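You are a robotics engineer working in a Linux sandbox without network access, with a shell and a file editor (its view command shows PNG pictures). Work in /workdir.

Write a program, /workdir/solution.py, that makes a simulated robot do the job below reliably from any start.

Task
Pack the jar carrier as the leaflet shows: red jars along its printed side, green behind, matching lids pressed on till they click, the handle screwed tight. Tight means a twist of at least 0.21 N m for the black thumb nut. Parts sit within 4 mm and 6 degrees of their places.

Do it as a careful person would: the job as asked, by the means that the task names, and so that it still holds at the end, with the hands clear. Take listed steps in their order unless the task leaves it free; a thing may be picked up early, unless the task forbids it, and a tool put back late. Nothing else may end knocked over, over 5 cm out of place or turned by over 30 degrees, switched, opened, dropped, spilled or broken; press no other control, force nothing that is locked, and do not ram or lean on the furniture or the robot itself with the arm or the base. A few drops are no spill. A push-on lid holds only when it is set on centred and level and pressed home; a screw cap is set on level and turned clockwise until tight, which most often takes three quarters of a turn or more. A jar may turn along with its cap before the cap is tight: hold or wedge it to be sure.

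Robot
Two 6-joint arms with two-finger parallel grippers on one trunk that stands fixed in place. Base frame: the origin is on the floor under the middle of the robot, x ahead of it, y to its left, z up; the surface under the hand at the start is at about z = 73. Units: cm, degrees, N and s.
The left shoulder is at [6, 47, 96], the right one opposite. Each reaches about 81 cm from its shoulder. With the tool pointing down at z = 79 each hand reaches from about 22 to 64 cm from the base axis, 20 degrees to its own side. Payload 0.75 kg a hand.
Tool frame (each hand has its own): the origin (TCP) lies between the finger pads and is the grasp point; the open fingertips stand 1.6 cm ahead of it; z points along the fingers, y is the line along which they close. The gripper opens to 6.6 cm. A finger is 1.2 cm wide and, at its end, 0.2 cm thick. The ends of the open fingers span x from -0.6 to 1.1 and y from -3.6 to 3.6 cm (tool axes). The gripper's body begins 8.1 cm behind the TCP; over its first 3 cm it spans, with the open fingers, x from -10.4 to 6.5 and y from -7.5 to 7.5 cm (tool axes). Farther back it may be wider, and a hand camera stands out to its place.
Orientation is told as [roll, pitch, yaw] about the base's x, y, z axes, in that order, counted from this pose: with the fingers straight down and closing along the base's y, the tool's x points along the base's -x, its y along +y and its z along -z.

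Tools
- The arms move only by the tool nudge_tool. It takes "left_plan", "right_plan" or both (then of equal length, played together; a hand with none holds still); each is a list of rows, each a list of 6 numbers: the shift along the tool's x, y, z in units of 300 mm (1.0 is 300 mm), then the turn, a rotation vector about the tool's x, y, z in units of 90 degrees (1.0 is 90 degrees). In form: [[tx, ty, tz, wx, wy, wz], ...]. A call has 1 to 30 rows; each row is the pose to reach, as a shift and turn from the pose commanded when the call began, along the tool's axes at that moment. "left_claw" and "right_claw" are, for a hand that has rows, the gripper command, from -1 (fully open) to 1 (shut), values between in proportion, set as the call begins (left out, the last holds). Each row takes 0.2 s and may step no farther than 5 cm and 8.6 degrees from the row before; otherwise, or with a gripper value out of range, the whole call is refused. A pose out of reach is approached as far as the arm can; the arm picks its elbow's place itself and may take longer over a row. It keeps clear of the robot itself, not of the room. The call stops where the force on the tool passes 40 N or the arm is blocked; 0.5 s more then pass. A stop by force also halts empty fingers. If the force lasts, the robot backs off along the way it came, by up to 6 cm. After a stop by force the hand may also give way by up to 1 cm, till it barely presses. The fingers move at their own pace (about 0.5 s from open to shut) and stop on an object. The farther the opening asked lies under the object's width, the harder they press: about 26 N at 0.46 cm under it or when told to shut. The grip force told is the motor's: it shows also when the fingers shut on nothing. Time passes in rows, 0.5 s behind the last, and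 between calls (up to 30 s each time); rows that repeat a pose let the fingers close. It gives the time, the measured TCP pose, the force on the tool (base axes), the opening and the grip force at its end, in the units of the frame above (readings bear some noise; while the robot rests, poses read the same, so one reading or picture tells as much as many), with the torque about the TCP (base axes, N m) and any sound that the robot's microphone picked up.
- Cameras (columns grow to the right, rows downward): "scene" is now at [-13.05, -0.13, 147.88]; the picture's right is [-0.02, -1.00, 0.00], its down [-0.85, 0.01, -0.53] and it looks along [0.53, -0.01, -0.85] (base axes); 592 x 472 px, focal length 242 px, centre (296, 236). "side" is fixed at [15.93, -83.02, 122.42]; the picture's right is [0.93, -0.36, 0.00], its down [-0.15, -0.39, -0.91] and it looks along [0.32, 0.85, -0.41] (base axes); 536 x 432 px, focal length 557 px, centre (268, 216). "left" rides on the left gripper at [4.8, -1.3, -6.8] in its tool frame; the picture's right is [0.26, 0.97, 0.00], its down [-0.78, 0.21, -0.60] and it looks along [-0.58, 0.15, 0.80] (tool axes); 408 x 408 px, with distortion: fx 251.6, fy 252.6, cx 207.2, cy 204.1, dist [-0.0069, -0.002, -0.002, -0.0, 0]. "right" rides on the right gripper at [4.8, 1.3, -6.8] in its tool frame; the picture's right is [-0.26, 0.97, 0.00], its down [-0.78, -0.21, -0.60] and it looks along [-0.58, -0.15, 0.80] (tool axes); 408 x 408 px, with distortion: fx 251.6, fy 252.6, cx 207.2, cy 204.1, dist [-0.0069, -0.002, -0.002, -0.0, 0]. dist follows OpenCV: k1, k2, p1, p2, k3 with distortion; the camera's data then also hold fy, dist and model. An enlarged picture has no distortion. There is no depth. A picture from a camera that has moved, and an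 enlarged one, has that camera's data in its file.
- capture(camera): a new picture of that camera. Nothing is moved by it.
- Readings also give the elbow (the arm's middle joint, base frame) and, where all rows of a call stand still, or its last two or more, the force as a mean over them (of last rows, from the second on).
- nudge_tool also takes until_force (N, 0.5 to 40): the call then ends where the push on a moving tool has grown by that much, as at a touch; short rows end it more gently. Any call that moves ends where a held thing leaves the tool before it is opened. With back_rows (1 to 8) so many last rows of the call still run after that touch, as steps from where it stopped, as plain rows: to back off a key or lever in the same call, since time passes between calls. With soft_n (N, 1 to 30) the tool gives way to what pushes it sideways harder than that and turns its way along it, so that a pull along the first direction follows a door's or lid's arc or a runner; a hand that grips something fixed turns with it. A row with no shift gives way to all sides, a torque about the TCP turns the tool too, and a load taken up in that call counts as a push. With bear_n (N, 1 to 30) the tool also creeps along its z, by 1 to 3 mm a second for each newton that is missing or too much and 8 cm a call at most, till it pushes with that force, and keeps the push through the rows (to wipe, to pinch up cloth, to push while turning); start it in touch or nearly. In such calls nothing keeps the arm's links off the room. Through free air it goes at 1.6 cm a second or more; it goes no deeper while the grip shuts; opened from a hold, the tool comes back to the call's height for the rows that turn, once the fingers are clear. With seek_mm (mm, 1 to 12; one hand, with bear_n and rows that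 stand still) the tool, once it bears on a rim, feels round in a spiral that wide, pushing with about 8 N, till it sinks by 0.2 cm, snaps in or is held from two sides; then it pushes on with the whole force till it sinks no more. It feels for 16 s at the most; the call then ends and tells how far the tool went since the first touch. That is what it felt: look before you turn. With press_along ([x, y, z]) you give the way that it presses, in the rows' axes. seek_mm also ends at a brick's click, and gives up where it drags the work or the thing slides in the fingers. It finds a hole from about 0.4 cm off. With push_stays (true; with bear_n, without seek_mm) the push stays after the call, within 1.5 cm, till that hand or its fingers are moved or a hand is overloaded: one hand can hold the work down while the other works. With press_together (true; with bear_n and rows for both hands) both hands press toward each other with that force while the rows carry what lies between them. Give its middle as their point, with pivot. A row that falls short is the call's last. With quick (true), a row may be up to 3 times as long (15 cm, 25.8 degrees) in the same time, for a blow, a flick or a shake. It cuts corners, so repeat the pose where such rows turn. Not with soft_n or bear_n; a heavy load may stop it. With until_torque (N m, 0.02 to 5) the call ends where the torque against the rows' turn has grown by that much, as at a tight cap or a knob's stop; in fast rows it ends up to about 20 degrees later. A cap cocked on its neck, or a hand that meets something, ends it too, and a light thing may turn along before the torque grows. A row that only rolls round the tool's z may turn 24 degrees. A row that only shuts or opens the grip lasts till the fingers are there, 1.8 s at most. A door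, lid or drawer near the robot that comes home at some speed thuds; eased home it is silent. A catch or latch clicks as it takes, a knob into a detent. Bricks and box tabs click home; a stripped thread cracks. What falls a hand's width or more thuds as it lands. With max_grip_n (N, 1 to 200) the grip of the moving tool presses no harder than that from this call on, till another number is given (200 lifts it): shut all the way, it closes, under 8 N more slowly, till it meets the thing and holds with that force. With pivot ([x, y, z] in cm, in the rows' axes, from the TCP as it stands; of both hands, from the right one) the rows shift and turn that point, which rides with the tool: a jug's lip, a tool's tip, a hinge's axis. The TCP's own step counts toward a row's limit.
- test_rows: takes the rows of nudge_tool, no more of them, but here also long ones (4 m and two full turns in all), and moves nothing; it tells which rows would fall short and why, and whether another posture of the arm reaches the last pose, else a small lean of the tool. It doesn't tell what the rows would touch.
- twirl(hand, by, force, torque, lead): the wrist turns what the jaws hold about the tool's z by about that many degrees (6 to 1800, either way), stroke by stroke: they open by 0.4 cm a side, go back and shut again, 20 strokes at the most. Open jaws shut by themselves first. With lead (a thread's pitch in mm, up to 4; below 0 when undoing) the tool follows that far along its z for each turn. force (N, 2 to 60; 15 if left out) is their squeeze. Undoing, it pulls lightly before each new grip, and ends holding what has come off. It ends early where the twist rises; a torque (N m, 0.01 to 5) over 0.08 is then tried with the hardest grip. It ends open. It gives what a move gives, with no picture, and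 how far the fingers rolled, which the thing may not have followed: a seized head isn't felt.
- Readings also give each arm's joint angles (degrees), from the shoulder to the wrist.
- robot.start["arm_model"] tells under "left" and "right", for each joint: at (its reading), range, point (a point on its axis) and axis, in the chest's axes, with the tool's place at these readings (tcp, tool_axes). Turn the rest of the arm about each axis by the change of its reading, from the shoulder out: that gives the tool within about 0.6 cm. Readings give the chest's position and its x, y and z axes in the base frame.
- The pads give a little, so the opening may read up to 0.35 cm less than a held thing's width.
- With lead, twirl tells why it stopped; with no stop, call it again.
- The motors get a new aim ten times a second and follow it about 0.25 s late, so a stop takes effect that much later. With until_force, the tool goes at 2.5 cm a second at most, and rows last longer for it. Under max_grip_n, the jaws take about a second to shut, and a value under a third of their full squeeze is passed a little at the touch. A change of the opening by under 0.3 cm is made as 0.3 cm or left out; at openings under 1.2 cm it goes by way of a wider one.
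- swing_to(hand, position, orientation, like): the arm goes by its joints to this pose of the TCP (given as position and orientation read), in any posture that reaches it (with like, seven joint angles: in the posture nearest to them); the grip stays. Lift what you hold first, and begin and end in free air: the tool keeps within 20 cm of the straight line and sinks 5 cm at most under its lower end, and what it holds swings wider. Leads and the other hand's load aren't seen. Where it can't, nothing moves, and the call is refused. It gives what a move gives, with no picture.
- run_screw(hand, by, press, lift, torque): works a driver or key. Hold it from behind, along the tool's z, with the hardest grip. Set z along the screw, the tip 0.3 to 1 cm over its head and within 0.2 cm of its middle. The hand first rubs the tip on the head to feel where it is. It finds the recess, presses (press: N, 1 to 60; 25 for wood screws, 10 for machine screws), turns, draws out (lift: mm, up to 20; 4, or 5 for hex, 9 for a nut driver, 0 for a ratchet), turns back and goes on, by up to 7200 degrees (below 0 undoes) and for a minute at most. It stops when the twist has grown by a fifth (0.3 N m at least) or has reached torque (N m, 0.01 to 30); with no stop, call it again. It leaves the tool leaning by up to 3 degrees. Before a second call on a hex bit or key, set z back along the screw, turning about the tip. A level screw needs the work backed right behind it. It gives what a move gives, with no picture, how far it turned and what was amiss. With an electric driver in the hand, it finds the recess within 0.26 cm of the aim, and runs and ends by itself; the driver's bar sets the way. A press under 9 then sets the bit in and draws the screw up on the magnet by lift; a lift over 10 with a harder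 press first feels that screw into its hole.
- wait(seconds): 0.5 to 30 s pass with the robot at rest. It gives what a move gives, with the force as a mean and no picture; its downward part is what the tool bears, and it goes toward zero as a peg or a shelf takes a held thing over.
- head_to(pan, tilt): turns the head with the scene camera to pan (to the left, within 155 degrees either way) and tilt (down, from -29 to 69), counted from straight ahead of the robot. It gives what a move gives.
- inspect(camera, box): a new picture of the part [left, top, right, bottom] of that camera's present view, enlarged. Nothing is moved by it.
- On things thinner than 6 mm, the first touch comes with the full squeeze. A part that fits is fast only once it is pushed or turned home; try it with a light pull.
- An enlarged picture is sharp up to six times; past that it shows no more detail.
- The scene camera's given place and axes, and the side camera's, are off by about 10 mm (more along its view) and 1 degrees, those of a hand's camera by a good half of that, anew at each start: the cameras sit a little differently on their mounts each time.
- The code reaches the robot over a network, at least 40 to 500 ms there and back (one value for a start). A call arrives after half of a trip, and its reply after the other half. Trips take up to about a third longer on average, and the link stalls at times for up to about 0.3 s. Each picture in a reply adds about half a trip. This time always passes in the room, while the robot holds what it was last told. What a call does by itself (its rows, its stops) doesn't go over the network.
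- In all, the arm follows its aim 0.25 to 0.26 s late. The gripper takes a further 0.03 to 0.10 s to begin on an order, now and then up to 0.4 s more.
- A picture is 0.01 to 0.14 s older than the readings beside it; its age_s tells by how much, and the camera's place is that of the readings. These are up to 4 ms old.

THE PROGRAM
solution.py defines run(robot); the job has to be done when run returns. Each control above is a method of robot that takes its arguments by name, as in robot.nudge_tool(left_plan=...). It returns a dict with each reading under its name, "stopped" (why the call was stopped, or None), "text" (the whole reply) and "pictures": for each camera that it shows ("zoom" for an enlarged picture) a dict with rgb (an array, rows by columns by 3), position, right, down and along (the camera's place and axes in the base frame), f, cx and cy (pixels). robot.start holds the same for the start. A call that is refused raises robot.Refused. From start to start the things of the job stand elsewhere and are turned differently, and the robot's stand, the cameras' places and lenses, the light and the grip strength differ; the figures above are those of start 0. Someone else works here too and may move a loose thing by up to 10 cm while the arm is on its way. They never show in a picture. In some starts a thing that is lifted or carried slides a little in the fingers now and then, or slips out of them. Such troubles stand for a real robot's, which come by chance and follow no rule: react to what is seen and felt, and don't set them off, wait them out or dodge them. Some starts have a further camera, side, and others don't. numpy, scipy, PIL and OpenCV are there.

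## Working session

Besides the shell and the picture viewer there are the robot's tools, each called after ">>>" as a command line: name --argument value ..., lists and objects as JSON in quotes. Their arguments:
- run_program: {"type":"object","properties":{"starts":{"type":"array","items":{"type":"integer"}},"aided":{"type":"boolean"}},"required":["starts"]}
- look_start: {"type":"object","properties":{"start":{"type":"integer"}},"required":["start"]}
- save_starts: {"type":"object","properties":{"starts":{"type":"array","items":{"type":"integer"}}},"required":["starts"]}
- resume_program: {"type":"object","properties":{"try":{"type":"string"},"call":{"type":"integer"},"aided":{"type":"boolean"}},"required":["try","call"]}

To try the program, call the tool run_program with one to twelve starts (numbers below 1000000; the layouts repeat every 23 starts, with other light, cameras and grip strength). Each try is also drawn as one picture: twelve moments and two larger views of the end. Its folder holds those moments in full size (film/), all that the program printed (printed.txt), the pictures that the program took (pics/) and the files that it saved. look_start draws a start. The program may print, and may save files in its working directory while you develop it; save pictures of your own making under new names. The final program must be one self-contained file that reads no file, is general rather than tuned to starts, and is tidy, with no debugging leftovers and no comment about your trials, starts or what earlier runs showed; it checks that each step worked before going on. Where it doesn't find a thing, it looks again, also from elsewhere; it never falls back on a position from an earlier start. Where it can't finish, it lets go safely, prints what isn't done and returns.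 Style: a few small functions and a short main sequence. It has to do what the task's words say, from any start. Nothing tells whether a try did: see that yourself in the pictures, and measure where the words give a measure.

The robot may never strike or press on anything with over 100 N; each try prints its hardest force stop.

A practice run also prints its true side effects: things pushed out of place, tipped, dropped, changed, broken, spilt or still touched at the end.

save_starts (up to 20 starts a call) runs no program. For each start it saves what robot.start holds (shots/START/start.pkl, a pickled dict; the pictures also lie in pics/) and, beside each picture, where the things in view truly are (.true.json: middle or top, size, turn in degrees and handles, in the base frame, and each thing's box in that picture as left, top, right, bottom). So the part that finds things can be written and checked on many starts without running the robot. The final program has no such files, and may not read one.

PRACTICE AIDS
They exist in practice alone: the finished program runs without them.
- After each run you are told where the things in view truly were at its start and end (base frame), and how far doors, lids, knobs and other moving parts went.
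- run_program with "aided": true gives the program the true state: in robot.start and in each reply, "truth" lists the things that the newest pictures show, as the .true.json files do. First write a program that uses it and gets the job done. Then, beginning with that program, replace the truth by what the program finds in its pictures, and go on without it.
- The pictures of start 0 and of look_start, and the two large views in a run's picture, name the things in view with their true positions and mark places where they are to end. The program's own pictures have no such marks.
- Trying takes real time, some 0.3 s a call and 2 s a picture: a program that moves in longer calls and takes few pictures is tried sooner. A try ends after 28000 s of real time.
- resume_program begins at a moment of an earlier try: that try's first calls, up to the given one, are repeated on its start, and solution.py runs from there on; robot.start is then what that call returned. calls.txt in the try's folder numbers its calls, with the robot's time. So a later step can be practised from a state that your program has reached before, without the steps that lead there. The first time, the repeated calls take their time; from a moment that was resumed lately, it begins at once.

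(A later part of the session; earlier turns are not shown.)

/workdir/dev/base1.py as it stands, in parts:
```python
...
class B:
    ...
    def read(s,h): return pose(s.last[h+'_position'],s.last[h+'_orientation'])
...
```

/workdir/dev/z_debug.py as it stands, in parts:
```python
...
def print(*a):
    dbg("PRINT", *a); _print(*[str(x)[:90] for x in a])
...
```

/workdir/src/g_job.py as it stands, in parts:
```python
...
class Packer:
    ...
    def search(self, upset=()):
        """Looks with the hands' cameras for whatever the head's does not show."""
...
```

>>> run_program --starts '[25,29,30,31,32,34,41,42,51,59,61,56]' --aided true

```text
start 25: the program ran to its end; ended at 1709 s after 814 calls; force stops 0; side effects: none; picture: runs/030_start25/film.png
truly, at the start (base frame, cm): jar carrier middle [55.3, -0.1, 80.5], turned -96.0 degrees; long divider middle [43.5, -28.8, 75.4], turned -92.0 degrees; short divider middle [36.5, -28.6, 75.4], turned -92.0 degrees; short divider middle [40.0, -28.7, 75.4], turned -92.0 degrees; smooth paste jar middle [36.3, 8.9, 76.4], turned -93.0 degrees; smooth paste jar middle [47.5, 17.3, 76.4], turned -96.0 degrees; smooth paste jar middle [63.5, 17.0, 76.4], turned -101.0 degrees; crunchy paste jar middle [37.5, 19.5, 76.4], turned -106.0 degrees; crunchy paste jar middle [52.8, 25.8, 76.4], turned -104.0 degrees; crunchy paste jar middle [60.6, 25.5, 76.4], turned -80.0 degrees; carrier handle middle [53.0, 31.5, 73.8], turned 0.0 degrees; red jar lid middle [48.8, -18.2, 73.7], turned -92.0 degrees; red jar lid middle [53.0, -26.2, 73.7], turned -98.0 degrees; red jar lid middle [53.8, -34.6, 73.7], turned -65.0 degrees; green jar lid middle [60.8, -17.9, 73.7], turned -132.0 degrees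; green jar lid middle [63.0, -27.1, 73.7], turned -96.0 degrees
truly, at the end (base frame, cm): jar carrier middle [41.2, -0.5, 80.5], turned -94.0 degrees; long divider middle [41.3, -0.5, 75.6], turned -93.0 degrees; short divider middle [41.4, 2.8, 75.6], turned 176.0 degrees; short divider middle [41.1, -3.8, 75.6], turned 176.0 degrees; smooth paste jar middle [38.0, -0.3, 77.2], turned -66.0 degrees; smooth paste jar middle [37.7, -6.8, 77.2], turned -116.0 degrees; smooth paste jar middle [38.5, 6.5, 77.2], turned -119.0 degrees; crunchy paste jar middle [45.0, 5.8, 77.2], turned -130.0 degrees; crunchy paste jar middle [44.6, -0.7, 77.2], turned -168.0 degrees; crunchy paste jar middle [44.2, -7.4, 77.2], turned -159.0 degrees; carrier handle middle [41.2, -0.4, 85.6], turned -94.0 degrees; red jar lid middle [38.5, 6.5, 80.3], turned -125.0 degrees; red jar lid middle [38.0, -0.3, 80.3], turned -119.0 degrees; red jar lid middle [37.7, -6.8, 80.3], turned -128.0 degrees; green jar lid middle [44.6, -0.7, 80.3], turned -96.0 degrees; green jar lid middle [44.2, -7.4, 80.3], turned -72.0 degrees
Looking again: stopped in row 14 (left hand): the held thing left the tool; the commanded 
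Looking again: no loose green jar is to be seen
Looking again: the green lid is not where it was
Looking again: stopped in row 12 (right hand): the held thing left the tool; the commanded
Trying again: the handle did not find the studs
The carrier is packed.
calls 814 sim 1707.8 real 2984

start 29: the program ran to its end; ended at 1300 s after 712 calls; force stops 0; side effects: none; picture: runs/030_start29/film.png
truly, at the start (base frame, cm): jar carrier middle [53.5, -1.7, 80.5], turned -97.0 degrees; long divider middle [47.1, -30.3, 75.4], turned -78.0 degrees; short divider middle [40.3, -31.7, 75.4], turned -78.0 degrees; short divider middle [43.7, -31.0, 75.4], turned -78.0 degrees; smooth paste jar middle [38.5, 10.8, 76.4], turned -59.0 degrees; smooth paste jar middle [49.1, 17.4, 76.4], turned -87.0 degrees; smooth paste jar middle [60.5, 15.3, 76.4], turned -71.0 degrees; crunchy paste jar middle [38.5, 21.7, 76.4], turned -99.0 degrees; crunchy paste jar middle [49.0, 24.6, 76.4], turned -83.0 degrees; crunchy paste jar middle [59.8, 25.6, 76.4], turned -98.0 degrees; carrier handle middle [53.0, 31.5, 73.8], turned 0.0 degrees; red jar lid middle [54.6, -19.5, 73.7], turned -96.0 degrees; red jar lid middle [54.0, -26.6, 73.7], turned -90.0 degrees; red jar lid middle [54.9, -35.4, 73.7], turned -90.0 degrees; green jar lid middle [62.5, -18.3, 73.7], turned -90.0 degrees; green jar lid middle [71.5, -27.7, 73.7], turned -86.0 degrees
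truly, at the end (base frame, cm): jar carrier middle [42.2, 0.0, 80.5], turned -99.0 degrees; long divider middle [42.2, 0.0, 75.6], turned -98.0 degrees; short divider middle [41.8, -3.3, 75.6], turned -9.0 degrees; short divider middle [42.6, 3.2, 75.6], turned -8.0 degrees; smooth paste jar middle [37.9, -6.2, 77.2], turned -34.0 degrees; smooth paste jar middle [39.1, 0.7, 77.2], turned -62.0 degrees; smooth paste jar middle [39.9, 7.0, 77.2], turned -19.0 degrees; crunchy paste jar middle [45.5, -0.5, 77.2], turned -122.0 degrees; crunchy paste jar middle [46.4, 6.1, 77.2], turned -65.0 degrees; crunchy paste jar middle [44.4, -7.0, 77.2], turned 179.0 degrees; carrier handle middle [42.2, 0.0, 85.6], turned -98.0 degrees; red jar lid middle [37.9, -6.2, 80.3], turned 180.0 degrees; red jar lid middle [39.1, 0.7, 80.3], turned -83.0 degrees; red jar lid middle [39.9, 7.0, 80.3], turned 22.0 degrees; green jar lid middle [45.5, -0.5, 80.3], turned 7.0 degrees; green jar lid middle [46.4, 6.1, 80.3], turned -50.0 degrees
Looking again: the nut is not where it was
Looking again: stopped in row 5 (left hand): the held thing left the tool; the commanded p
The carrier is packed.
calls 712 sim 1299.3 real 2413

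start 30: the program ran to its end; ended at 1203 s after 690 calls; force stops 0; side effects: none; picture: runs/030_start30/film.png
truly, at the start (base frame, cm): jar carrier middle [57.1, -2.3, 80.5], turned -88.0 degrees; long divider middle [45.4, -25.5, 75.4], turned -64.0 degrees; short divider middle [39.1, -28.7, 75.4], turned -64.0 degrees; short divider middle [42.2, -27.1, 75.4], turned -64.0 degrees; smooth paste jar middle [41.1, 16.0, 76.4], turned 0.0 degrees; smooth paste jar middle [51.7, 15.1, 76.4], turned -59.0 degrees; smooth paste jar middle [60.2, 14.6, 76.4], turned 16.0 degrees; crunchy paste jar middle [37.0, 23.1, 76.4], turned -78.0 degrees; crunchy paste jar middle [47.9, 25.6, 76.4], turned -75.0 degrees; crunchy paste jar middle [57.5, 25.3, 76.4], turned -118.0 degrees; carrier handle middle [53.0, 31.5, 73.8], turned 0.0 degrees; red jar lid middle [54.0, -18.3, 73.7], turned -90.0 degrees; red jar lid middle [54.0, -26.6, 73.7], turned -90.0 degrees; red jar lid middle [54.2, -36.6, 73.7], turned -88.0 degrees; green jar lid middle [62.5, -18.3, 73.7], turned -90.0 degrees; green jar lid middle [69.7, -28.7, 73.7], turned -98.0 degrees
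truly, at the end (base frame, cm): jar carrier middle [41.2, -1.6, 80.5], turned -94.0 degrees; long divider middle [41.2, -1.6, 75.6], turned -94.0 degrees; short divider middle [41.0, -4.9, 75.6], turned 175.0 degrees; short divider middle [41.4, 1.7, 75.6], turned 174.0 degrees; smooth paste jar middle [37.9, -1.3, 77.2], turned -5.0 degrees; smooth paste jar middle [37.5, -8.1, 77.2], turned -63.0 degrees; smooth paste jar middle [38.2, 5.2, 77.2], turned 87.0 degrees; crunchy paste jar middle [44.2, -8.3, 77.2], turned -143.0 degrees; crunchy paste jar middle [44.8, 4.8, 77.2], turned -79.0 degrees; crunchy paste jar middle [44.6, -1.6, 77.2], turned -153.0 degrees; carrier handle middle [41.1, -1.5, 85.6], turned -94.0 degrees; red jar lid middle [37.9, -1.3, 80.3], turned -49.0 degrees; red jar lid middle [37.5, -8.1, 80.3], turned -169.0 degrees; red jar lid middle [38.2, 5.2, 80.3], turned 14.0 degrees; green jar lid middle [44.8, 4.8, 80.3], turned -4.0 degrees; green jar lid middle [44.6, -1.6, 80.3], turned -57.0 degrees
The carrier is packed.
calls 690 sim 1203.0 real 2264

start 31: the program ran to its end; ended at 1440 s after 740 calls; force stops 0; side effects: none; picture: runs/030_start31/film.png
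truly, at the start (base frame, cm): jar carrier middle [52.9, -5.2, 80.5], turned -92.0 degrees; long divider middle [46.9, -35.2, 75.4], turned -98.0 degrees; short divider middle [40.0, -34.3, 75.4], turned -98.0 degrees; short divider middle [43.4, -34.8, 75.4], turned -98.0 degrees; smooth paste jar middle [42.1, 12.6, 76.4], turned -85.0 degrees; smooth paste jar middle [53.5, 12.5, 76.4], turned -10.0 degrees; smooth paste jar middle [61.5, 11.1, 76.4], turned -101.0 degrees; crunchy paste jar middle [39.0, 20.6, 76.4], turned -79.0 degrees; crunchy paste jar middle [52.9, 20.2, 76.4], turned -83.0 degrees; crunchy paste jar middle [72.2, 15.9, 76.4], turned -59.0 degrees; carrier handle middle [58.4, 26.4, 73.8], turned 2.0 degrees; red jar lid middle [52.3, -21.5, 73.7], turned -86.0 degrees; red jar lid middle [54.7, -30.3, 73.7], turned -84.0 degrees; red jar lid middle [55.4, -40.3, 73.7], turned -105.0 degrees; green jar lid middle [62.3, -21.7, 73.7], turned -91.0 degrees; green jar lid middle [63.6, -31.7, 73.7], turned -82.0 degrees
truly, at the end (base frame, cm): jar carrier middle [41.0, -0.7, 80.5], turned -94.0 degrees; long divider middle [40.9, -0.8, 75.6], turned -94.0 degrees; short divider middle [41.2, 2.4, 75.6], turned 176.0 degrees; short divider middle [40.7, -4.1, 75.6], turned 176.0 degrees; smooth paste jar middle [37.1, -7.2, 77.2], turned -89.0 degrees; smooth paste jar middle [37.8, -0.6, 77.2], turned -51.0 degrees; smooth paste jar middle [38.3, 6.1, 77.2], turned -83.0 degrees; crunchy paste jar middle [44.5, -1.1, 77.2], turned -83.0 degrees; crunchy paste jar middle [43.9, -7.6, 77.2], turned -147.0 degrees; crunchy paste jar middle [44.8, 5.6, 77.2], turned -4.0 degrees; carrier handle middle [40.9, -0.8, 85.6], turned -94.0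 degrees; red jar lid middle [37.1, -7.2, 80.3], turned -150.0 degrees; red jar lid middle [37.8, -0.6, 80.3], turned -66.0 degrees; red jar lid middle [38.3, 6.1, 80.3], turned 3.0 degrees; green jar lid middle [44.5, -1.1, 80.3], turned 10.0 degrees; green jar lid middle [44.8, 5.6, 80.3], turned 19.0 degrees
The carrier is packed.
calls 740 sim 1439.0 real 2581

start 32: the program ran to its end; ended at 1143 s after 665 calls; force stops 0; side effects: none; picture: runs/030_start32/film.png
truly, at the start (base frame, cm): jar carrier middle [52.0, 5.2, 80.5], turned -90.0 degrees; long divider middle [42.6, -22.9, 75.4], turned -98.0 degrees; short divider middle [35.6, -21.9, 75.4], turned -98.0 degrees; short divider middle [39.1, -22.4, 75.4], turned -98.0 degrees; smooth paste jar middle [38.3, 22.0, 76.4], turned -118.0 degrees; smooth paste jar middle [53.6, 21.5, 76.4], turned -80.0 degrees; smooth paste jar middle [60.8, 20.8, 76.4], turned -92.0 degrees; crunchy paste jar middle [43.9, 30.7, 76.4], turned -104.0 degrees; crunchy paste jar middle [52.8, 30.9, 76.4], turned -97.0 degrees; crunchy paste jar middle [63.1, 29.1, 76.4], turned -94.0 degrees; carrier handle middle [53.0, 36.5, 73.8], turned 0.0 degrees; red jar lid middle [50.5, -12.6, 73.7], turned -76.0 degrees; red jar lid middle [55.6, -21.1, 73.7], turned -90.0 degrees; red jar lid middle [51.6, -31.6, 73.7], turned -69.0 degrees; green jar lid middle [61.7, -12.7, 73.7], turned -110.0 degrees; green jar lid middle [62.5, -21.4, 73.7], turned -91.0 degrees
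truly, at the end (base frame, cm): jar carrier middle [41.0, 2.0, 80.5], turned -92.0 degrees; long divider middle [41.1, 1.9, 75.6], turned -92.0 degrees; short divider middle [41.0, -1.4, 75.6], turned 179.0 degrees; short divider middle [41.1, 5.3, 75.6], turned 178.0 degrees; smooth paste jar middle [37.7, 2.1, 77.2], turned -129.0 degrees; smooth paste jar middle [37.6, -4.6, 77.2], turned -82.0 degrees; smooth paste jar middle [37.9, 8.7, 77.2], turned 12.0 degrees; crunchy paste jar middle [44.4, 2.0, 77.2], turned 178.0 degrees; crunchy paste jar middle [44.3, -4.6, 77.2], turned -174.0 degrees; crunchy paste jar middle [44.5, 8.5, 77.2], turned -6.0 degrees; carrier handle middle [41.0, 2.1, 85.6], turned -91.0 degrees; red jar lid middle [37.7, 2.1, 80.3], turned -123.0 degrees; red jar lid middle [37.6, -4.6, 80.3], turned -151.0 degrees; red jar lid middle [37.9, 8.7, 80.3], turned 50.0 degrees; green jar lid middle [44.4, 2.0, 80.3], turned -52.0 degrees; green jar lid middle [44.3, -4.6, 80.3], turned -78.0 degrees
The carrier is packed.
calls 665 sim 1143.0 real 2172

start 34: the program ran to its end; ended at 1257 s after 726 calls; force stops 0; side effects: none; picture: runs/030_start34/film.png
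truly, at the start (base frame, cm): jar carrier middle [57.0, 7.7, 80.5], turned -93.0 degrees; long divider middle [43.6, -14.9, 75.4], turned -90.0 degrees; short divider middle [36.6, -14.9, 75.4], turned -90.0 degrees; short divider middle [40.1, -14.9, 75.4], turned -90.0 degrees; smooth paste jar middle [39.7, 17.8, 76.4], turned -79.0 degrees; smooth paste jar middle [53.0, 26.8, 76.4], turned -89.0 degrees; smooth paste jar middle [61.2, 25.3, 76.4], turned -91.0 degrees; crunchy paste jar middle [45.9, 29.8, 76.4], turned -102.0 degrees; crunchy paste jar middle [54.3, 33.7, 76.4], turned -88.0 degrees; crunchy paste jar middle [71.0, 34.7, 76.4], turned -167.0 degrees; carrier handle middle [52.1, 41.0, 73.8], turned 3.0 degrees; red jar lid middle [44.3, 0.2, 73.7], turned -112.0 degrees; red jar lid middle [50.3, -12.3, 73.7], turned -89.0 degrees; red jar lid middle [54.1, -26.2, 73.7], turned 173.0 degrees; green jar lid middle [61.5, -9.7, 73.7], turned -92.0 degrees; green jar lid middle [62.9, -17.1, 73.7], turned -95.0 degrees
truly, at the end (base frame, cm): jar carrier middle [40.6, 3.9, 80.5], turned -93.0 degrees; long divider middle [40.6, 3.8, 75.6], turned -93.0 degrees; short divider middle [40.8, 7.1, 75.6], turned -4.0 degrees; short divider middle [40.4, 0.5, 75.6], turned 176.0 degrees; smooth paste jar middle [37.0, -2.7, 77.2], turned -82.0 degrees; smooth paste jar middle [37.3, 4.0, 77.2], turned -106.0 degrees; smooth paste jar middle [37.7, 10.7, 77.2], turned -3.0 degrees; crunchy paste jar middle [43.7, -2.9, 77.2], turned 166.0 degrees; crunchy paste jar middle [43.9, 3.6, 77.2], turned -106.0 degrees; crunchy paste jar middle [44.4, 10.2, 77.2], turned -64.0 degrees; carrier handle middle [40.5, 3.9, 85.6], turned -93.0 degrees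; red jar lid middle [37.0, -2.7, 80.3], turned -174.0 degrees; red jar lid middle [37.3, 4.0, 80.3], turned -122.0 degrees; red jar lid middle [37.7, 10.7, 80.3], turned -68.0 degrees; green jar lid middle [43.9, 3.6, 80.3], turned -49.0 degrees; green jar lid middle [44.4, 10.2, 80.3], turned -53.0 degrees
The carrier is packed.
calls 726 sim 1256.7 real 2307

start 41: the program ran to its end; ended at 1222 s after 651 calls; force stops 0; side effects: none; picture: runs/030_start41/film.png
truly, at the start (base frame, cm): jar carrier middle [55.6, 0.3, 80.5], turned -86.0 degrees; long divider middle [44.9, -30.4, 75.4], turned -107.0 degrees; short divider middle [38.2, -28.3, 75.4], turned -107.0 degrees; short divider middle [41.6, -29.4, 75.4], turned -107.0 degrees; smooth paste jar middle [45.8, 17.1, 76.4], turned 15.0 degrees; smooth paste jar middle [52.9, 16.2, 76.4], turned -90.0 degrees; smooth paste jar middle [60.4, 17.7, 76.4], turned -93.0 degrees; crunchy paste jar middle [38.1, 24.6, 76.4], turned -82.0 degrees; crunchy paste jar middle [51.7, 26.2, 76.4], turned -90.0 degrees; crunchy paste jar middle [62.5, 25.7, 76.4], turned -91.0 degrees; carrier handle middle [53.0, 31.5, 73.8], turned 0.0 degrees; red jar lid middle [54.3, -17.5, 73.7], turned -85.0 degrees; red jar lid middle [53.4, -27.3, 73.7], turned -69.0 degrees; red jar lid middle [52.8, -35.6, 73.7], turned -80.0 degrees; green jar lid middle [64.0, -19.1, 73.7], turned -89.0 degrees; green jar lid middle [62.9, -27.6, 73.7], turned -81.0 degrees
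truly, at the end (base frame, cm): jar carrier middle [39.6, -1.1, 80.5], turned -89.0 degrees; long divider middle [39.7, -1.1, 75.6], turned -89.0 degrees; short divider middle [39.6, 2.2, 75.6], turned -179.0 degrees; short divider middle [39.8, -4.4, 75.6], turned -179.0 degrees; smooth paste jar middle [36.3, -1.1, 77.2], turned 47.0 degrees; smooth paste jar middle [36.6, -7.9, 77.2], turned -119.0 degrees; smooth paste jar middle [36.2, 5.5, 77.2], turned -17.0 degrees; crunchy paste jar middle [43.0, -1.0, 77.2], turned -115.0 degrees; crunchy paste jar middle [43.2, -7.7, 77.2], turned -178.0 degrees; crunchy paste jar middle [42.7, 5.6, 77.2], turned -124.0 degrees; carrier handle middle [39.7, -1.1, 85.6], turned -88.0 degrees; red jar lid middle [36.3, -1.1, 80.3], turned -69.0 degrees; red jar lid middle [36.6, -7.9, 80.3], turned -138.0 degrees; red jar lid middle [36.2, 5.5, 80.3], turned 27.0 degrees; green jar lid middle [42.7, 5.6, 80.3], turned 3.0 degrees; green jar lid middle [43.2, -7.7, 80.3], turned -50.0 degrees
Looking again: stopped in row 6 (left hand): the held thing left the tool; the commanded p
The carrier is packed.
calls 651 sim 1221.3 real 2285

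start 42: the program ran to its end; ended at 1373 s after 715 calls; force stops 0; side effects: none; picture: runs/030_start42/film.png
truly, at the start (base frame, cm): jar carrier middle [52.7, -0.4, 80.5], turned -85.0 degrees; long divider middle [43.5, -27.0, 75.4], turned -59.0 degrees; short divider middle [37.6, -30.6, 75.4], turned -59.0 degrees; short divider middle [40.6, -28.8, 75.4], turned -59.0 degrees; smooth paste jar middle [38.9, 8.3, 76.4], turned -80.0 degrees; smooth paste jar middle [43.6, 16.4, 76.4], turned -67.0 degrees; smooth paste jar middle [58.9, 16.8, 76.4], turned -99.0 degrees; crunchy paste jar middle [43.7, 25.2, 76.4], turned -116.0 degrees; crunchy paste jar middle [53.4, 24.5, 76.4], turned -95.0 degrees; crunchy paste jar middle [61.5, 25.9, 76.4], turned -87.0 degrees; carrier handle middle [53.0, 31.5, 73.8], turned 0.0 degrees; red jar lid middle [55.2, -18.6, 73.7], turned -80.0 degrees; red jar lid middle [53.7, -27.0, 73.7], turned -86.0 degrees; red jar lid middle [55.4, -36.8, 73.7], turned -83.0 degrees; green jar lid middle [62.5, -18.3, 73.7], turned -90.0 degrees; green jar lid middle [66.3, -26.5, 73.7], turned -106.0 degrees
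truly, at the end (base frame, cm): jar carrier middle [41.0, -0.4, 80.5], turned -85.0 degrees; long divider middle [41.0, -0.3, 75.6], turned 95.0 degrees; short divider middle [41.2, -3.6, 75.6], turned 5.0 degrees; short divider middle [40.7, 3.0, 75.6], turned 5.0 degrees; smooth paste jar middle [37.7, -0.6, 77.2], turned -88.0 degrees; smooth paste jar middle [37.3, 5.9, 77.2], turned 57.0 degrees; smooth paste jar middle [38.4, -7.3, 77.2], turned -109.0 degrees; crunchy paste jar middle [43.8, 6.5, 77.2], turned -157.0 degrees; crunchy paste jar middle [44.3, -0.1, 77.2], turned -162.0 degrees; crunchy paste jar middle [45.0, -6.7, 77.2], turned -156.0 degrees; carrier handle middle [40.9, -0.3, 85.6], turned -85.0 degrees; red jar lid middle [37.7, -0.6, 80.3], turned -60.0 degrees; red jar lid middle [38.4, -7.3, 80.3], turned -141.0 degrees; red jar lid middle [37.3, 5.9, 80.3], turned 27.0 degrees; green jar lid middle [44.3, -0.1, 80.3], turned 19.0 degrees; green jar lid middle [45.0, -6.7, 80.3], turned -71.0 degrees
Looking again: stopped in row 9 (left hand): the held thing left the tool; the commanded p
Looking again: the green jar is not where it was
Looking again: stopped in row 18 (left hand): the held thing left the tool; the commanded 
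The carrier is packed.
calls 715 sim 1372.6 real 2590

start 51: the program ran to its end; ended at 1422 s after 850 calls; force stops 0; side effects: none; picture: runs/030_start51/film.png
truly, at the start (base frame, cm): jar carrier middle [59.0, 9.0, 80.5], turned -90.0 degrees; long divider middle [48.2, -18.2, 75.4], turned -88.0 degrees; short divider middle [41.2, -18.5, 75.4], turned -88.0 degrees; short divider middle [44.7, -18.4, 75.4], turned -88.0 degrees; smooth paste jar middle [45.3, 25.4, 76.4], turned 27.0 degrees; smooth paste jar middle [54.7, 26.5, 76.4], turned -105.0 degrees; smooth paste jar middle [65.2, 26.9, 76.4], turned -89.0 degrees; crunchy paste jar middle [47.0, 33.8, 76.4], turned -104.0 degrees; crunchy paste jar middle [55.1, 35.6, 76.4], turned 96.0 degrees; crunchy paste jar middle [74.8, 31.3, 76.4], turned 113.0 degrees; carrier handle middle [58.0, 41.5, 73.8], turned 0.0 degrees; red jar lid middle [56.7, -7.3, 73.7], turned -87.0 degrees; red jar lid middle [55.1, -16.1, 73.7], turned 148.0 degrees; red jar lid middle [58.5, -26.1, 73.7], turned -104.0 degrees; green jar lid middle [66.2, -10.3, 73.7], turned -112.0 degrees; green jar lid middle [65.6, -18.3, 73.7], turned -1.0 degrees
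truly, at the end (base frame, cm): jar carrier middle [45.3, 3.0, 80.5], turned -90.0 degrees; long divider middle [45.3, 3.0, 75.6], turned -90.0 degrees; short divider middle [45.3, 6.2, 75.6], turned 178.0 degrees; short divider middle [45.2, -0.3, 75.6], turned 180.0 degrees; smooth paste jar middle [42.0, 3.0, 77.2], turned 11.0 degrees; smooth paste jar middle [42.0, -3.5, 77.2], turned -136.0 degrees; smooth paste jar middle [42.0, 9.6, 77.2], turned -90.0 degrees; crunchy paste jar middle [48.7, 3.0, 77.2], turned -134.0 degrees; crunchy paste jar middle [48.8, -3.5, 77.2], turned 6.0 degrees; crunchy paste jar middle [48.7, 9.8, 77.2], turned 159.0 degrees; carrier handle middle [45.4, 2.9, 85.6], turned -90.0 degrees; red jar lid middle [42.0, 3.0, 80.3], turned -73.0 degrees; red jar lid middle [42.0, -3.5, 80.3], turned 42.0 degrees; red jar lid middle [42.0, 9.6, 80.3], turned 15.0 degrees; green jar lid middle [48.7, 3.0, 80.3], turned -127.0 degrees; green jar lid middle [48.8, -3.5, 80.3], turned 179.0 degrees
The carrier is packed.
calls 850 sim 1421.6 real 2663

start 59: the program ran to its end; ended at 1387 s after 793 calls; force stops 0; side effects: none; picture: runs/030_start59/film.png
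truly, at the start (base frame, cm): jar carrier middle [52.1, 10.4, 80.5], turned -91.0 degrees; long divider middle [44.0, -13.9, 75.4], turned -69.0 degrees; short divider middle [37.5, -16.3, 75.4], turned -69.0 degrees; short divider middle [40.7, -15.1, 75.4], turned -69.0 degrees; smooth paste jar middle [38.7, 20.5, 76.4], turned -67.0 degrees; smooth paste jar middle [49.4, 27.1, 76.4], turned -82.0 degrees; smooth paste jar middle [64.2, 21.8, 76.4], turned -99.0 degrees; crunchy paste jar middle [38.2, 35.3, 76.4], turned -91.0 degrees; crunchy paste jar middle [51.0, 34.7, 76.4], turned -104.0 degrees; crunchy paste jar middle [68.1, 35.6, 76.4], turned -72.0 degrees; carrier handle middle [53.0, 41.5, 73.8], turned 0.0 degrees; red jar lid middle [55.4, -8.3, 73.7], turned -83.0 degrees; red jar lid middle [52.4, -16.7, 73.7], turned -85.0 degrees; red jar lid middle [52.8, -25.4, 73.7], turned -69.0 degrees; green jar lid middle [63.2, -8.1, 73.7], turned -100.0 degrees; green jar lid middle [60.5, -15.8, 73.7], turned -91.0 degrees
truly, at the end (base frame, cm): jar carrier middle [40.8, 4.8, 80.5], turned -90.0 degrees; long divider middle [40.9, 4.8, 75.6], turned -90.0 degrees; short divider middle [40.9, 1.5, 75.6], turned -180.0 degrees; short divider middle [40.9, 8.0, 75.6], turned 180.0 degrees; smooth paste jar middle [37.7, -1.9, 77.2], turned -63.0 degrees; smooth paste jar middle [37.7, 4.8, 77.2], turned -95.0 degrees; smooth paste jar middle [37.6, 11.6, 77.2], turned -97.0 degrees; crunchy paste jar middle [44.3, -1.6, 77.2], turned -179.0 degrees; crunchy paste jar middle [44.2, 4.8, 77.2], turned -136.0 degrees; crunchy paste jar middle [44.1, 11.4, 77.2], turned 19.0 degrees; carrier handle middle [40.7, 4.8, 85.6], turned -90.0 degrees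; red jar lid middle [37.6, 11.6, 80.3], turned -112.0 degrees; red jar lid middle [37.7, -1.9, 80.3], turned -140.0 degrees; red jar lid middle [37.7, 4.8, 80.3], turned -68.0 degrees; green jar lid middle [44.2, 4.8, 80.3], turned -9.0 degrees; green jar lid middle [44.3, -1.6, 80.3], turned -106.0 degrees
Looking again: the green jar is not where it was
Looking again: the carrier has shifted
The carrier is packed.
calls 793 sim 1386.8 real 2681

start 61: the program ran to its end; ended at 1672 s after 841 calls; force stops 1, the hardest at 40 N; side effects: none; picture: runs/030_start61/film.png
truly, at the start (base frame, cm): jar carrier middle [56.7, 7.8, 80.5], turned -89.0 degrees; long divider middle [43.8, -7.5, 75.4], turned -72.0 degrees; short divider middle [37.1, -9.7, 75.4], turned -72.0 degrees; short divider middle [40.5, -8.6, 75.4], turned -72.0 degrees; smooth paste jar middle [44.3, 25.1, 76.4], turned -115.0 degrees; smooth paste jar middle [54.8, 24.7, 76.4], turned -91.0 degrees; smooth paste jar middle [62.9, 25.2, 76.4], turned -85.0 degrees; crunchy paste jar middle [41.3, 33.7, 76.4], turned -74.0 degrees; crunchy paste jar middle [52.0, 34.1, 76.4], turned -111.0 degrees; crunchy paste jar middle [61.3, 35.8, 76.4], turned -78.0 degrees; carrier handle middle [55.6, 42.0, 73.8], turned 1.0 degrees; red jar lid middle [52.5, -9.7, 73.7], turned -87.0 degrees; red jar lid middle [52.5, -17.4, 73.7], turned -101.0 degrees; red jar lid middle [55.0, -25.9, 73.7], turned -70.0 degrees; green jar lid middle [61.5, -8.4, 73.7], turned -99.0 degrees; green jar lid middle [61.1, -16.2, 73.7], turned -85.0 degrees
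truly, at the end (base frame, cm): jar carrier middle [44.9, 18.7, 80.5], turned -89.0 degrees; long divider middle [45.0, 18.6, 75.6], turned -89.0 degrees; short divider middle [45.0, 21.9, 75.6], turned 0.0 degrees; short divider middle [45.0, 15.3, 75.6], turned 1.0 degrees; smooth paste jar middle [41.8, 18.7, 77.2], turned -129.0 degrees; smooth paste jar middle [41.8, 12.3, 77.2], turned 0.0 degrees; smooth paste jar middle [41.6, 25.4, 77.2], turned -47.0 degrees; crunchy paste jar middle [48.3, 25.4, 77.2], turned -88.0 degrees; crunchy paste jar middle [48.4, 18.7, 77.2], turned 173.0 degrees; crunchy paste jar middle [48.4, 12.0, 77.2], turned -167.0 degrees; carrier handle middle [45.0, 18.6, 85.6], turned -89.0 degrees; red jar lid middle [41.8, 12.3, 80.3], turned -132.0 degrees; red jar lid middle [41.8, 18.7, 80.3], turned 4.0 degrees; red jar lid middle [41.6, 25.4, 80.3], turned 127.0 degrees; green jar lid middle [48.4, 12.0, 80.3], turned -78.0 degrees; green jar lid middle [48.4, 18.7, 80.3], turned -8.0 degrees
Looking again: the fingers did not close on the nut
Looking again: stopped in row 5 (left hand): the held thing left the tool; the commanded p
Trying again: stopped in row 4 (left hand): the force on the tool passed its limit at 40 N
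The carrier is packed.
calls 841 sim 1671.6 real 2914

start 56: the program ran to its end; ended at 1330 s after 631 calls; force stops 0; side effects: none; picture: runs/030_start56/film.png
truly, at the start (base frame, cm): jar carrier middle [54.3, -1.5, 80.5], turned -91.0 degrees; long divider middle [45.0, -28.3, 75.4], turned -91.0 degrees; short divider middle [38.0, -28.1, 75.4], turned -91.0 degrees; short divider middle [41.5, -28.2, 75.4], turned -91.0 degrees; smooth paste jar middle [40.0, 3.4, 76.4], turned -57.0 degrees; smooth paste jar middle [50.4, 16.6, 76.4], turned 114.0 degrees; smooth paste jar middle [60.5, 14.6, 76.4], turned -95.0 degrees; crunchy paste jar middle [39.9, 23.9, 76.4], turned -95.0 degrees; crunchy paste jar middle [50.4, 25.7, 76.4], turned -91.0 degrees; crunchy paste jar middle [63.1, 25.2, 76.4], turned 177.0 degrees; carrier handle middle [53.0, 31.5, 73.8], turned 0.0 degrees; red jar lid middle [55.5, -17.5, 73.7], turned -91.0 degrees; red jar lid middle [51.9, -27.2, 73.7], turned -92.0 degrees; red jar lid middle [51.9, -35.7, 73.7], turned -100.0 degrees; green jar lid middle [62.5, -18.3, 73.7], turned -90.0 degrees; green jar lid middle [60.6, -26.9, 73.7], turned -88.0 degrees
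truly, at the end (base frame, cm): jar carrier middle [40.5, -1.5, 80.5], turned -94.0 degrees; long divider middle [40.5, -1.5, 75.6], turned -94.0 degrees; short divider middle [40.8, 1.8, 75.6], turned 176.0 degrees; short divider middle [40.3, -4.7, 75.6], turned 176.0 degrees; smooth paste jar middle [36.8, -7.8, 77.2], turned -46.0 degrees; smooth paste jar middle [37.4, -1.3, 77.2], turned 94.0 degrees; smooth paste jar middle [37.8, 5.5, 77.2], turned -70.0 degrees; crunchy paste jar middle [43.9, -1.8, 77.2], turned -129.0 degrees; crunchy paste jar middle [44.4, 4.7, 77.2], turned -96.0 degrees; crunchy paste jar middle [43.3, -8.4, 77.2], turned 93.0 degrees; carrier handle middle [40.6, -1.5, 85.6], turned -94.0 degrees; red jar lid middle [37.4, -1.3, 80.3], turned -80.0 degrees; red jar lid middle [36.8, -7.8, 80.3], turned -139.0 degrees; red jar lid middle [37.8, 5.5, 80.3], turned -15.0 degrees; green jar lid middle [43.9, -1.8, 80.3], turned -35.0 degrees; green jar lid middle [43.3, -8.4, 80.3], turned -33.0 degrees
The carrier is packed.
calls 631 sim 1329.3 real 2466
```

```bash
cd /workdir; cat dev/errs.py | head -30; python3 dev/errs.py 030 | cut -c1-200; for d in runs/030_start*; do echo $d $(grep "SCREW" $d/log.txt | awk '$6>0.3 {printf "%s@%s ", $6, $9}') $(grep INSPECT $d/log.txt | tail -1 | cut -c13-); done
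```

```text
import sys,glob,re,numpy as np
for d in sorted(glob.glob(f'runs/{sys.argv[1]}_*')):
    L=open(d+'/log.txt').read().split('\n'); last=[i for i,l in enumerate(L) if 'TRUE carrier [' in l]
    if not last: continue
    out=[]
    for l in L[last[-1]+1:]:
        m=re.search(r'TRUE (.*?) \[(.*?)\]',l)
        if not m: break
        q=np.array(m[2].split(),float)
        if 'jar' in m[1] and 'lid' not in m[1]:
            c=np.array([3.3*np.sign(q[0]),6.6*round(q[1]/6.6)]); out.append((c[0]<0,c[1],np.linalg.norm(q[:2]-c)))
    f=[l for l in L if 'INSPECT' in l][-1]; f=re.search(r'\] \[(.*)\]',f)[1].split()
    print(d[5:],'true',np.round([o[2] for o in sorted(out)],2),'believed',np.round(np.array(f[3:15],float)*0.4,2).tolist())
030_start25 true [0.18 0.12 0.07 0.26 0.09 0.22] believed [0.08, 0.06, 0.13, 0.08, 0.1, 0.14, 0.1, 0.04, 0.1, 0.1, 0.1, 0.14]
030_start29 true [0.04 0.04 0.14 0.2  0.25 0.09] believed [0.1, 0.06, 0.11, 0.2, 0.18, 0.06, 0.09, 0.03, 0.1, 0.2, 0.2, 0.05]
030_start30 true [0.21 0.26 0.16 0.15 0.07 0.17] believed [0.14, 0.23, 0.13, 0.13, 0.14, 0.18, 0.14, 0.23, 0.11, 0.13, 0.13, 0.16]
030_start31 true [0.11 0.27 0.07 0.21 0.16 0.13] believed [0.06, 0.14, 0.03, 0.2, 0.1, 0.1, 0.06, 0.15, 0.04, 0.19, 0.13, 0.12]
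030_start32 true [0.26 0.16 0.04 0.17 0.02 0.03] believed [0.14, 0.08, 0.09, 0.11, 0.09, 0.08, 0.15, 0.06, 0.06, 0.1, 0.08, 0.05]
030_start34 true [0.15 0.13 0.2  0.19 0.07 0.06] believed [0.11, 0.1, 0.1, 0.13, 0.04, 0.07, 0.13, 0.05, 0.11, 0.14, 0.03, 0.04]
030_start41 true [0.19 0.11 0.09 0.23 0.06 0.06] believed [0.04, 0.1, 0.12, 0.08, 0.17, 0.12, 0.05, 0.07, 0.08, 0.09, 0.14, 0.09]
030_start42 true [0.14 0.01 0.09 0.12 0.09 0.16] believed [0.1, 0.06, 0.04, 0.12, 0.07, 0.08, 0.09, 0.04, 0.05, 0.13, 0.06, 0.11]
030_start51 true [0.22 0.1  0.22 0.1  0.   0.  ] believed [0.14, 0.09, 0.1, 0.08, 0.08, 0.03, 0.12, 0.08, 0.11, 0.07, 0.08, 0.03]
030_start56 true [0.09 0.13 0.21 0.08 0.19 0.22] believed [0.16, 0.09, 0.18, 0.02, 0.13, 0.16, 0.15, 0.08, 0.19, 0.04, 0.16, 0.15]
030_start59 true [0.28 0.1  0.   0.22 0.2  0.22] believed [0.23, 0.07, 0.15, 0.1, 0.07, 0.15, 0.23, 0.03, 0.1, 0.12, 0.08, 0.14]
030_start61 true [0.18 0.21 0.22 0.28 0.21 0.2 ] believed [0.18, 0.21, 0.1, 0.21, 0.13, 0.13, 0.2, 0.2, 0.1, 0.23, 0.16, 0.13]
runs/030_start25 0.38@13.52 0.45@13.58 INSPECT [] [0.06 0.16 0.06 0.2 0.14 0.32 0.19 0.24 0.34 0.24 0.1 0.25 0.24 0.25 0.35 0.2 0.07 0.11]
runs/030_start29 0.4@13.53 0.38@13.51 INSPECT [] [0.05 0.25 0.09 0.25 0.15 0.27 0.51 0.46 0.16 0.23 0.07 0.25 0.5 0.49 0.12 0.22 0.08 0.07]
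runs/030_start30 0.38@13.51 0.38@13.49 INSPECT [] [0.08 0.37 0.15 0.36 0.58 0.33 0.32 0.34 0.44 0.36 0.57 0.27 0.32 0.33 0.41 0.34 0.04 0.13]
runs/030_start31 0.38@13.53 0.36@13.58 INSPECT [] [0.16 0.27 0.33 0.16 0.34 0.07 0.5 0.26 0.26 0.16 0.37 0.1 0.47 0.32 0.31 0.32 0.09 0.22]
runs/030_start32 0.41@13.53 0.38@13.56 INSPECT [] [0.08 0.11 0.41 0.35 0.19 0.22 0.28 0.23 0.2 0.37 0.15 0.15 0.26 0.2 0.12 0.18 0.09 0.13]
runs/030_start34 0.37@13.50 0.34@13.53 INSPECT [] [0.14 0.16 0.27 0.28 0.26 0.25 0.32 0.11 0.18 0.32 0.13 0.27 0.36 0.08 0.09 0.23 0.07 0.13]
runs/030_start41 0.32@13.41 0.41@13.43 INSPECT [] [0.07 0.08 0.06 0.11 0.25 0.29 0.21 0.43 0.3 0.12 0.17 0.21 0.22 0.36 0.22 0.14 0.1 0.11]
runs/030_start42 0.39@13.43 0.37@13.52 INSPECT [] [0.1 0.16 0.22 0.25 0.15 0.11 0.29 0.17 0.19 0.23 0.09 0.12 0.32 0.14 0.27 0.31 0.06 0.05]
runs/030_start51 0.41@13.55 0.37@13.51 INSPECT [] [0.19 0.34 0.31 0.34 0.22 0.24 0.19 0.21 0.08 0.3 0.2 0.27 0.17 0.19 0.07 0.46 0.06 0.11]
runs/030_start56 0.38@13.53 0.4@13.49 INSPECT [] [0.14 0.05 0.09 0.41 0.22 0.45 0.05 0.33 0.41 0.38 0.2 0.48 0.11 0.39 0.38 0.28 0.09 0.14]
runs/030_start59 0.33@13.42 0.35@13.51 INSPECT [] [0.1 0.19 0.08 0.57 0.17 0.37 0.24 0.18 0.38 0.57 0.07 0.26 0.3 0.19 0.35 0.25 0.07 0.11]
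runs/030_start61 0.33@13.48 0.43@13.49 INSPECT [] [0.12 0.4 0.33 0.45 0.52 0.26 0.52 0.33 0.33 0.49 0.51 0.24 0.57 0.4 0.32 0.39 0.11 0.08]
```

```bash
cd /workdir; n=$(grep -n "passed its limit" runs/030_start61/log.txt | head -1 | cut -d: -f1); sed -n "$((n-32)),$((n+22))p" runs/030_start61/log.txt | cut -c1-210
```

```text
 347  677.3  press r 3 err [ 0.08  0.02 -0.01] 0.2 dq [-0.07  0.05 -0.02  0.17 -0.16 -0.25] F [0.1, -0.3, 5.6] T [0.0, 0.08, 0.02] w 5.13
 347  677.3 RELEASE
 348  678.9  grip r (6.13,) w 6.1 f 0.0 F [0.7, -0.1, 4.2]
 349  680.7  move r [4] to [40.33  0.4  77.5 ] lean 26 err [ 0.02  0.14 -0.02] 0.3 dq [ 0.07  0.2  -0.34  0.03  0.02 -0.16] F [3.3, 3.5, -2.4] w 6.13
 350  680.7   look#162 scene mean 0.95 n11 green lid 0.98 d[-0.   -0.05  0.  ] 
 351  680.7   look#163 right mean 0.73 n6  
 351  680.7 PICK green lid left at [40.1   0.98] cost 2.7 lean 0 tcp [0.15 0.   1.85]
 352  686.1  move r [12] to [ 30. -38. 100.] lean 40 err [-0.02 -0.    0.46] 1.7 dq [ 0.26 -1.31  0.04 -0.24 -0.5   0.  ] F [0.9, 0.4, -1.2] w 6.13
 353  690.4  move l [11, 3] to [40.14  0.83 78.  ] lean 0 err [-0.27 -0.18 -0.47] 0.3 dq [-0.32  0.67 -0.42 -0.    0.04 -0.38] F [-0.7, 0.6, 0.9] w 6.58
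 354  690.4   look#164 scene mean 0.96 n8 green lid 0.96 d[-0.    0.01  0.  ] 
 355  690.4   look#165 left mean 0.84 n8  LOW nut:0.41
 356  693.9  move l [1, 2] to [40.14  0.84 76.4 ] lean 0 err [-0.15 -0.04 -0.14] 0.2 dq [-0.21  0.05  0.17  0.18 -0.14 -0.28] F [-0.4, 0.1, 1.1] w 6.58
 357  693.9   look#166 left mean 0.78 n7 green lid 0.77 d[ 0.03 -0.01 -0.  ] LOW rack:0.39 nut:0.45
 358  696.5  move l [1, 3] to [40.16  0.83 74.85] lean 0 err [-0.19  0.24 -0.28] 0.7 dq [-0.06  0.09  0.39  0.15  0.19 -0.07] F [-5.6, 6.4, 4.3] w 6.57
 359  698.1  grip l (0,) w 5.12 f 32.7 F [-2.0, 3.9, 3.0]
 359  698.1 BRING green jar [0.   0.   5.75]
 360  704.0  move l [8, 9, 4] to [49.16 11.6  84.83] lean 1 err [0.07 0.1  0.1 ] 0.4 dq [ 0.01 -0.32  0.42  0.32 -0.35 -0.23] F [-0.2, 0.5, 1.5] w 4.98
 361  704.0   look#167 scene mean 0.93 n13 green lid 1.00 d[0.06 0.01 0.13] tilt 0.5; green jar 0.85 d[ 0. -0.  0.] 
 362  704.0   look#168 left mean 0.80 n9  LOW rack:0.47
 362  704.0 FIT_LID green jar [0.   0.   5.75]
 363  708.5  move l [3, 4] to [49.11 11.61 82.78] lean 1 err [ 0.16  0.   -0.1 ] 0.3 dq [ 0.07  0.24 -0.28  0.09 -0.13 -0.15] F [1.2, -1.1, 1.6] w 4.98
 364  708.5   look#169 left mean 0.80 n8 green lid 0.76 d[0.   0.06 0.02] tilt 1.4; green jar 0.84 d[ 0.02  0.03 -0.  ] LOW rack:0.45
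 365  711.2  move l [2, 2] to [49.12 11.63 82.76] lean 3 err [-0.02 -0.08 -0.17] 0.3 dq [ 0.02  0.22 -0.09 -0.3  -0.11  0.21] F [0.8, -0.7, 0.8] w 4.98
 366  711.2   look#170 left mean 0.80 n8 green lid 0.82 d[-0.01  0.02  0.02] tilt 0.2; green jar 0.77 d[-0.01  0.02 -0.  ] LOW rack:0.44
 367  713.9  move l [2, 2] to [49.12 11.62 82.74] lean 3 err [-0.03  0.22 -0.35] 0.4 dq [ 0.13  0.11  0.48  0.08 -0.29  0.46] F [-1.0, -0.8, 0.2] w 4.98
 368  713.9   look#171 left mean 0.83 n7 green lid 0.90 d[-0.01  0.01  0.01] tilt 0.5; green jar 0.69 d[ 0.17 -0.45  0.  ] LOW rack:0.48
 369  717.2  move l [3, 2] to [49.3  11.2  82.74] lean 3 err [ 0.15 -0.13  0.25] 0.4 dq [ 0.03 -0.02 -0.44 -0.12  0.05 -0.11] F [1.7, -0.4, 1.4] w 4.98
 370  717.2   look#172 left mean 0.85 n8 green lid 0.85 d[-0.  0. -0.] tilt 0.4; green jar 0.77 d[-0.18  0.4  -0.01] LOW rack:0.45
 371  720.4  move l [6] to [49.13 11.59 81.64] lean 3 err [ 0.17 -0.35  0.76] 1.0 dq [-0.15 -0.53 -0.45 -0.06  0.    0.03] F [4.5, -4.3, 1.8] w 4.98
 372  722.0  press l 5 err [ 0.17 -0.36  1.27] 1.1 dq [-0.16 -1.01 -0.54 -0.04  0.47 -0.01] F [-4.2, 2.1, 17.5] T [0.43, 0.21, 0.05] w 4.98
 373  724.0  press l 16 err [ 0.17 -0.35  1.24] 1.1 dq [-0.15 -1.   -0.51 -0.05  0.43  0.1 ] F [-0.7, -1.3, 29.1] T [0.62, 0.43, 0.05] w 4.98
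 374  725.5  press l 21 err [ 0.11 -0.3   1.2 ] 0.9 dq [-0.17 -0.99 -0.46  0.04  0.57 -0.04] F [-1.9, -0.3, 33.1] T [0.78, 0.53, -0.02] w 4.97
 375  727.6    TEXT nudge_tool stops so far: 1, the hardest at 40 N | stopped in row 4 (left hand): the force on the tool passed its limit at 40 N (the readings are from after the stop); the commanded pose is n
 375  727.6 PRINT Trying again: stopped in row 4 (left hand): the force on the tool passed its limit at 40 N (the readings are from after the stop); the commanded pose is now the measured one
 375  727.6 BRING green jar [0.   0.   5.75]
 376  729.3    TEXT nudge_tool stops so far: 1, the hardest at 40 N
 376  729.3  move l [1, 1] to [49.13 11.59 84.74] lean 3 err [-0.27  0.04 -0.4 ] 0.4 dq [-0.13 -0.04  0.86 -0.06 -0.49  0.18] F [-0.2, -0.9, -1.1] w 4.97
 377  729.3   look#173 scene mean 0.91 n13 green lid 1.00 d[-0.02 -0.11  0.04] tilt 0.7; green jar 0.94 d[-0.01  0.02  0.  ] 
 378  729.3   look#174 left mean 0.79 n9  LOW green lid:0.48 rack:0.44
 378  729.3 FIT_LID green jar [0.   0.   5.75]
 379  733.1    TEXT nudge_tool stops so far: 1, the hardest at 40 N
 379  733.1  move l [2, 3] to [49.12 11.67 82.74] lean 4 err [-0.    0.07 -0.14] 0.4 dq [-0.03  0.17 -0.06  0.24  0.09 -0.26] F [-1.3, 1.5, 1.4] w 4.97
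 380  733.1   look#175 left mean 0.82 n7 green lid 0.86 d[0.02 0.05 0.01] tilt 1.4; green jar 0.74 d[-0.04  0.01 -0.02] LOW rack:0.40
 381  736.0    TEXT nudge_tool stops so far: 1, the hardest at 40 N
 381  736.0  move l [2, 2] to [49.11 11.67 82.74] lean 5 err [ 0.03  0.09 -0.01] 0.5 dq [ 0.12  0.32 -0.6  -0.05  0.74  0.16] F [-1.2, 0.7, 0.6] w 4.97
 382  736.0   look#176 left mean 0.82 n7 green lid 0.81 d[-0.    0.01  0.01] tilt 0.4; green jar 0.76 d[ 0.04  0.   -0.  ] LOW rack:0.48
 383  738.5    TEXT nudge_tool stops so far: 1, the hardest at 40 N
 383  738.5  move l [4] to [49.12 11.67 81.63] lean 5 err [ 0.15 -0.03  0.1 ] 0.2 dq [ 0.05  0.43 -1.03  0.07  0.82 -0.05] F [-0.3, -0.6, -0.1] w 4.97
 384  740.1    TEXT nudge_tool stops so far: 1, the hardest at 40 N
 384  740.1  press l 5 err [ 0.18 -0.01  0.14] 0.4 dq [ 0.1  -0.08 -0.12 -0.   -0.19  0.09] F [1.9, -2.4, 12.8] T [0.2, 0.04, -0.01] w 4.97
 385  742.1    TEXT nudge_tool heard: snap | stops so far: 1, the hardest at 40 N
 385  742.1  press l 16 err [0.12 0.04 0.05] 0.2 dq [ 0.08 -0.03 -0.04  0.08 -0.12 -0.04] F [2.3, -1.5, 20.2] T [0.28, 0.15, -0.01] w 4.97
 386  744.6    TEXT nudge_tool stops so far: 1, the hardest at 40 N
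 386  744.6  press l 1.0 err [-0.01  0.01  0.02] 0.2 dq [ 0.01  0.12 -0.27 -0.02  0.35 -0.  ] F [-0.3, 0.2, 6.3] T [0.18, 0.04, 0.01] w 4.97
 386  744.6 CENTRE [ 3.3  -6.6   6.55]
```

```bash
cd /workdir; python3 - <<'E'
import glob,re,numpy as np
rows=[]
for d in sorted(glob.glob('runs/0[23][015]_start*')):
    L=open(d+'/log.txt').read().split('\n')
    for i,l in enumerate(L):
        if 'FIT_LID' in l:
            z=None;snap=None;forces=[];lat=None
            for m in L[i+1:i+40]:
                if 'CENTRE' in m or 'PRINT' in m or 'FIT_LID' in m: break
                r=re.search(r'press . ([\d.]+) err \[(.*?)\]',m)
                if 'heard: snap' in m: snap=True
                if r and float(r[1])>2:
                    e=np.array(r[2].split(),float); forces.append(float(r[1]))
                    if z is None: z=e[2]; lat=np.hypot(*e[:2])
            if z is not None: rows.append((z,lat,bool(snap),forces[-1],d[5:],l[:4]))
z=np.array([r[0] for r in rows]); print(len(z),np.percentile(z,[0,5,50,95,99,100]))
for r in sorted(rows)[-8:]: print(r)
print([r for r in rows if not r[2]])
import collections; print(collections.Counter(r[3] for r in rows))
E
```

```text
235 [-0.06   -0.02    0.07    0.17    0.2266  1.27  ]
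(np.float64(0.19), np.float64(0.09219544457292887), True, 16.0, '025_start24', ' 500')
(np.float64(0.19), np.float64(0.09219544457292887), True, 16.0, '030_start56', ' 367')
(np.float64(0.2), np.float64(0.022360679774997897), True, 16.0, '021_start6', ' 396')
(np.float64(0.2), np.float64(0.09848857801796104), True, 16.0, '030_start41', ' 407')
(np.float64(0.22), np.float64(0.10816653826391967), True, 16.0, '025_start40', ' 508')
(np.float64(0.23), np.float64(0.16278820596099705), True, 16.0, '021_start18', ' 333')
(np.float64(0.35), np.float64(0.11401754250991379), True, 16.0, '025_start24', ' 445')
(np.float64(1.27), np.float64(0.39812058474788764), False, 21.0, '030_start61', ' 362')
[(np.float64(1.27), np.float64(0.39812058474788764), False, 21.0, '030_start61', ' 362')]
Counter({16.0: 105, 21.0: 87, 26.0: 40, 32.0: 3})
```

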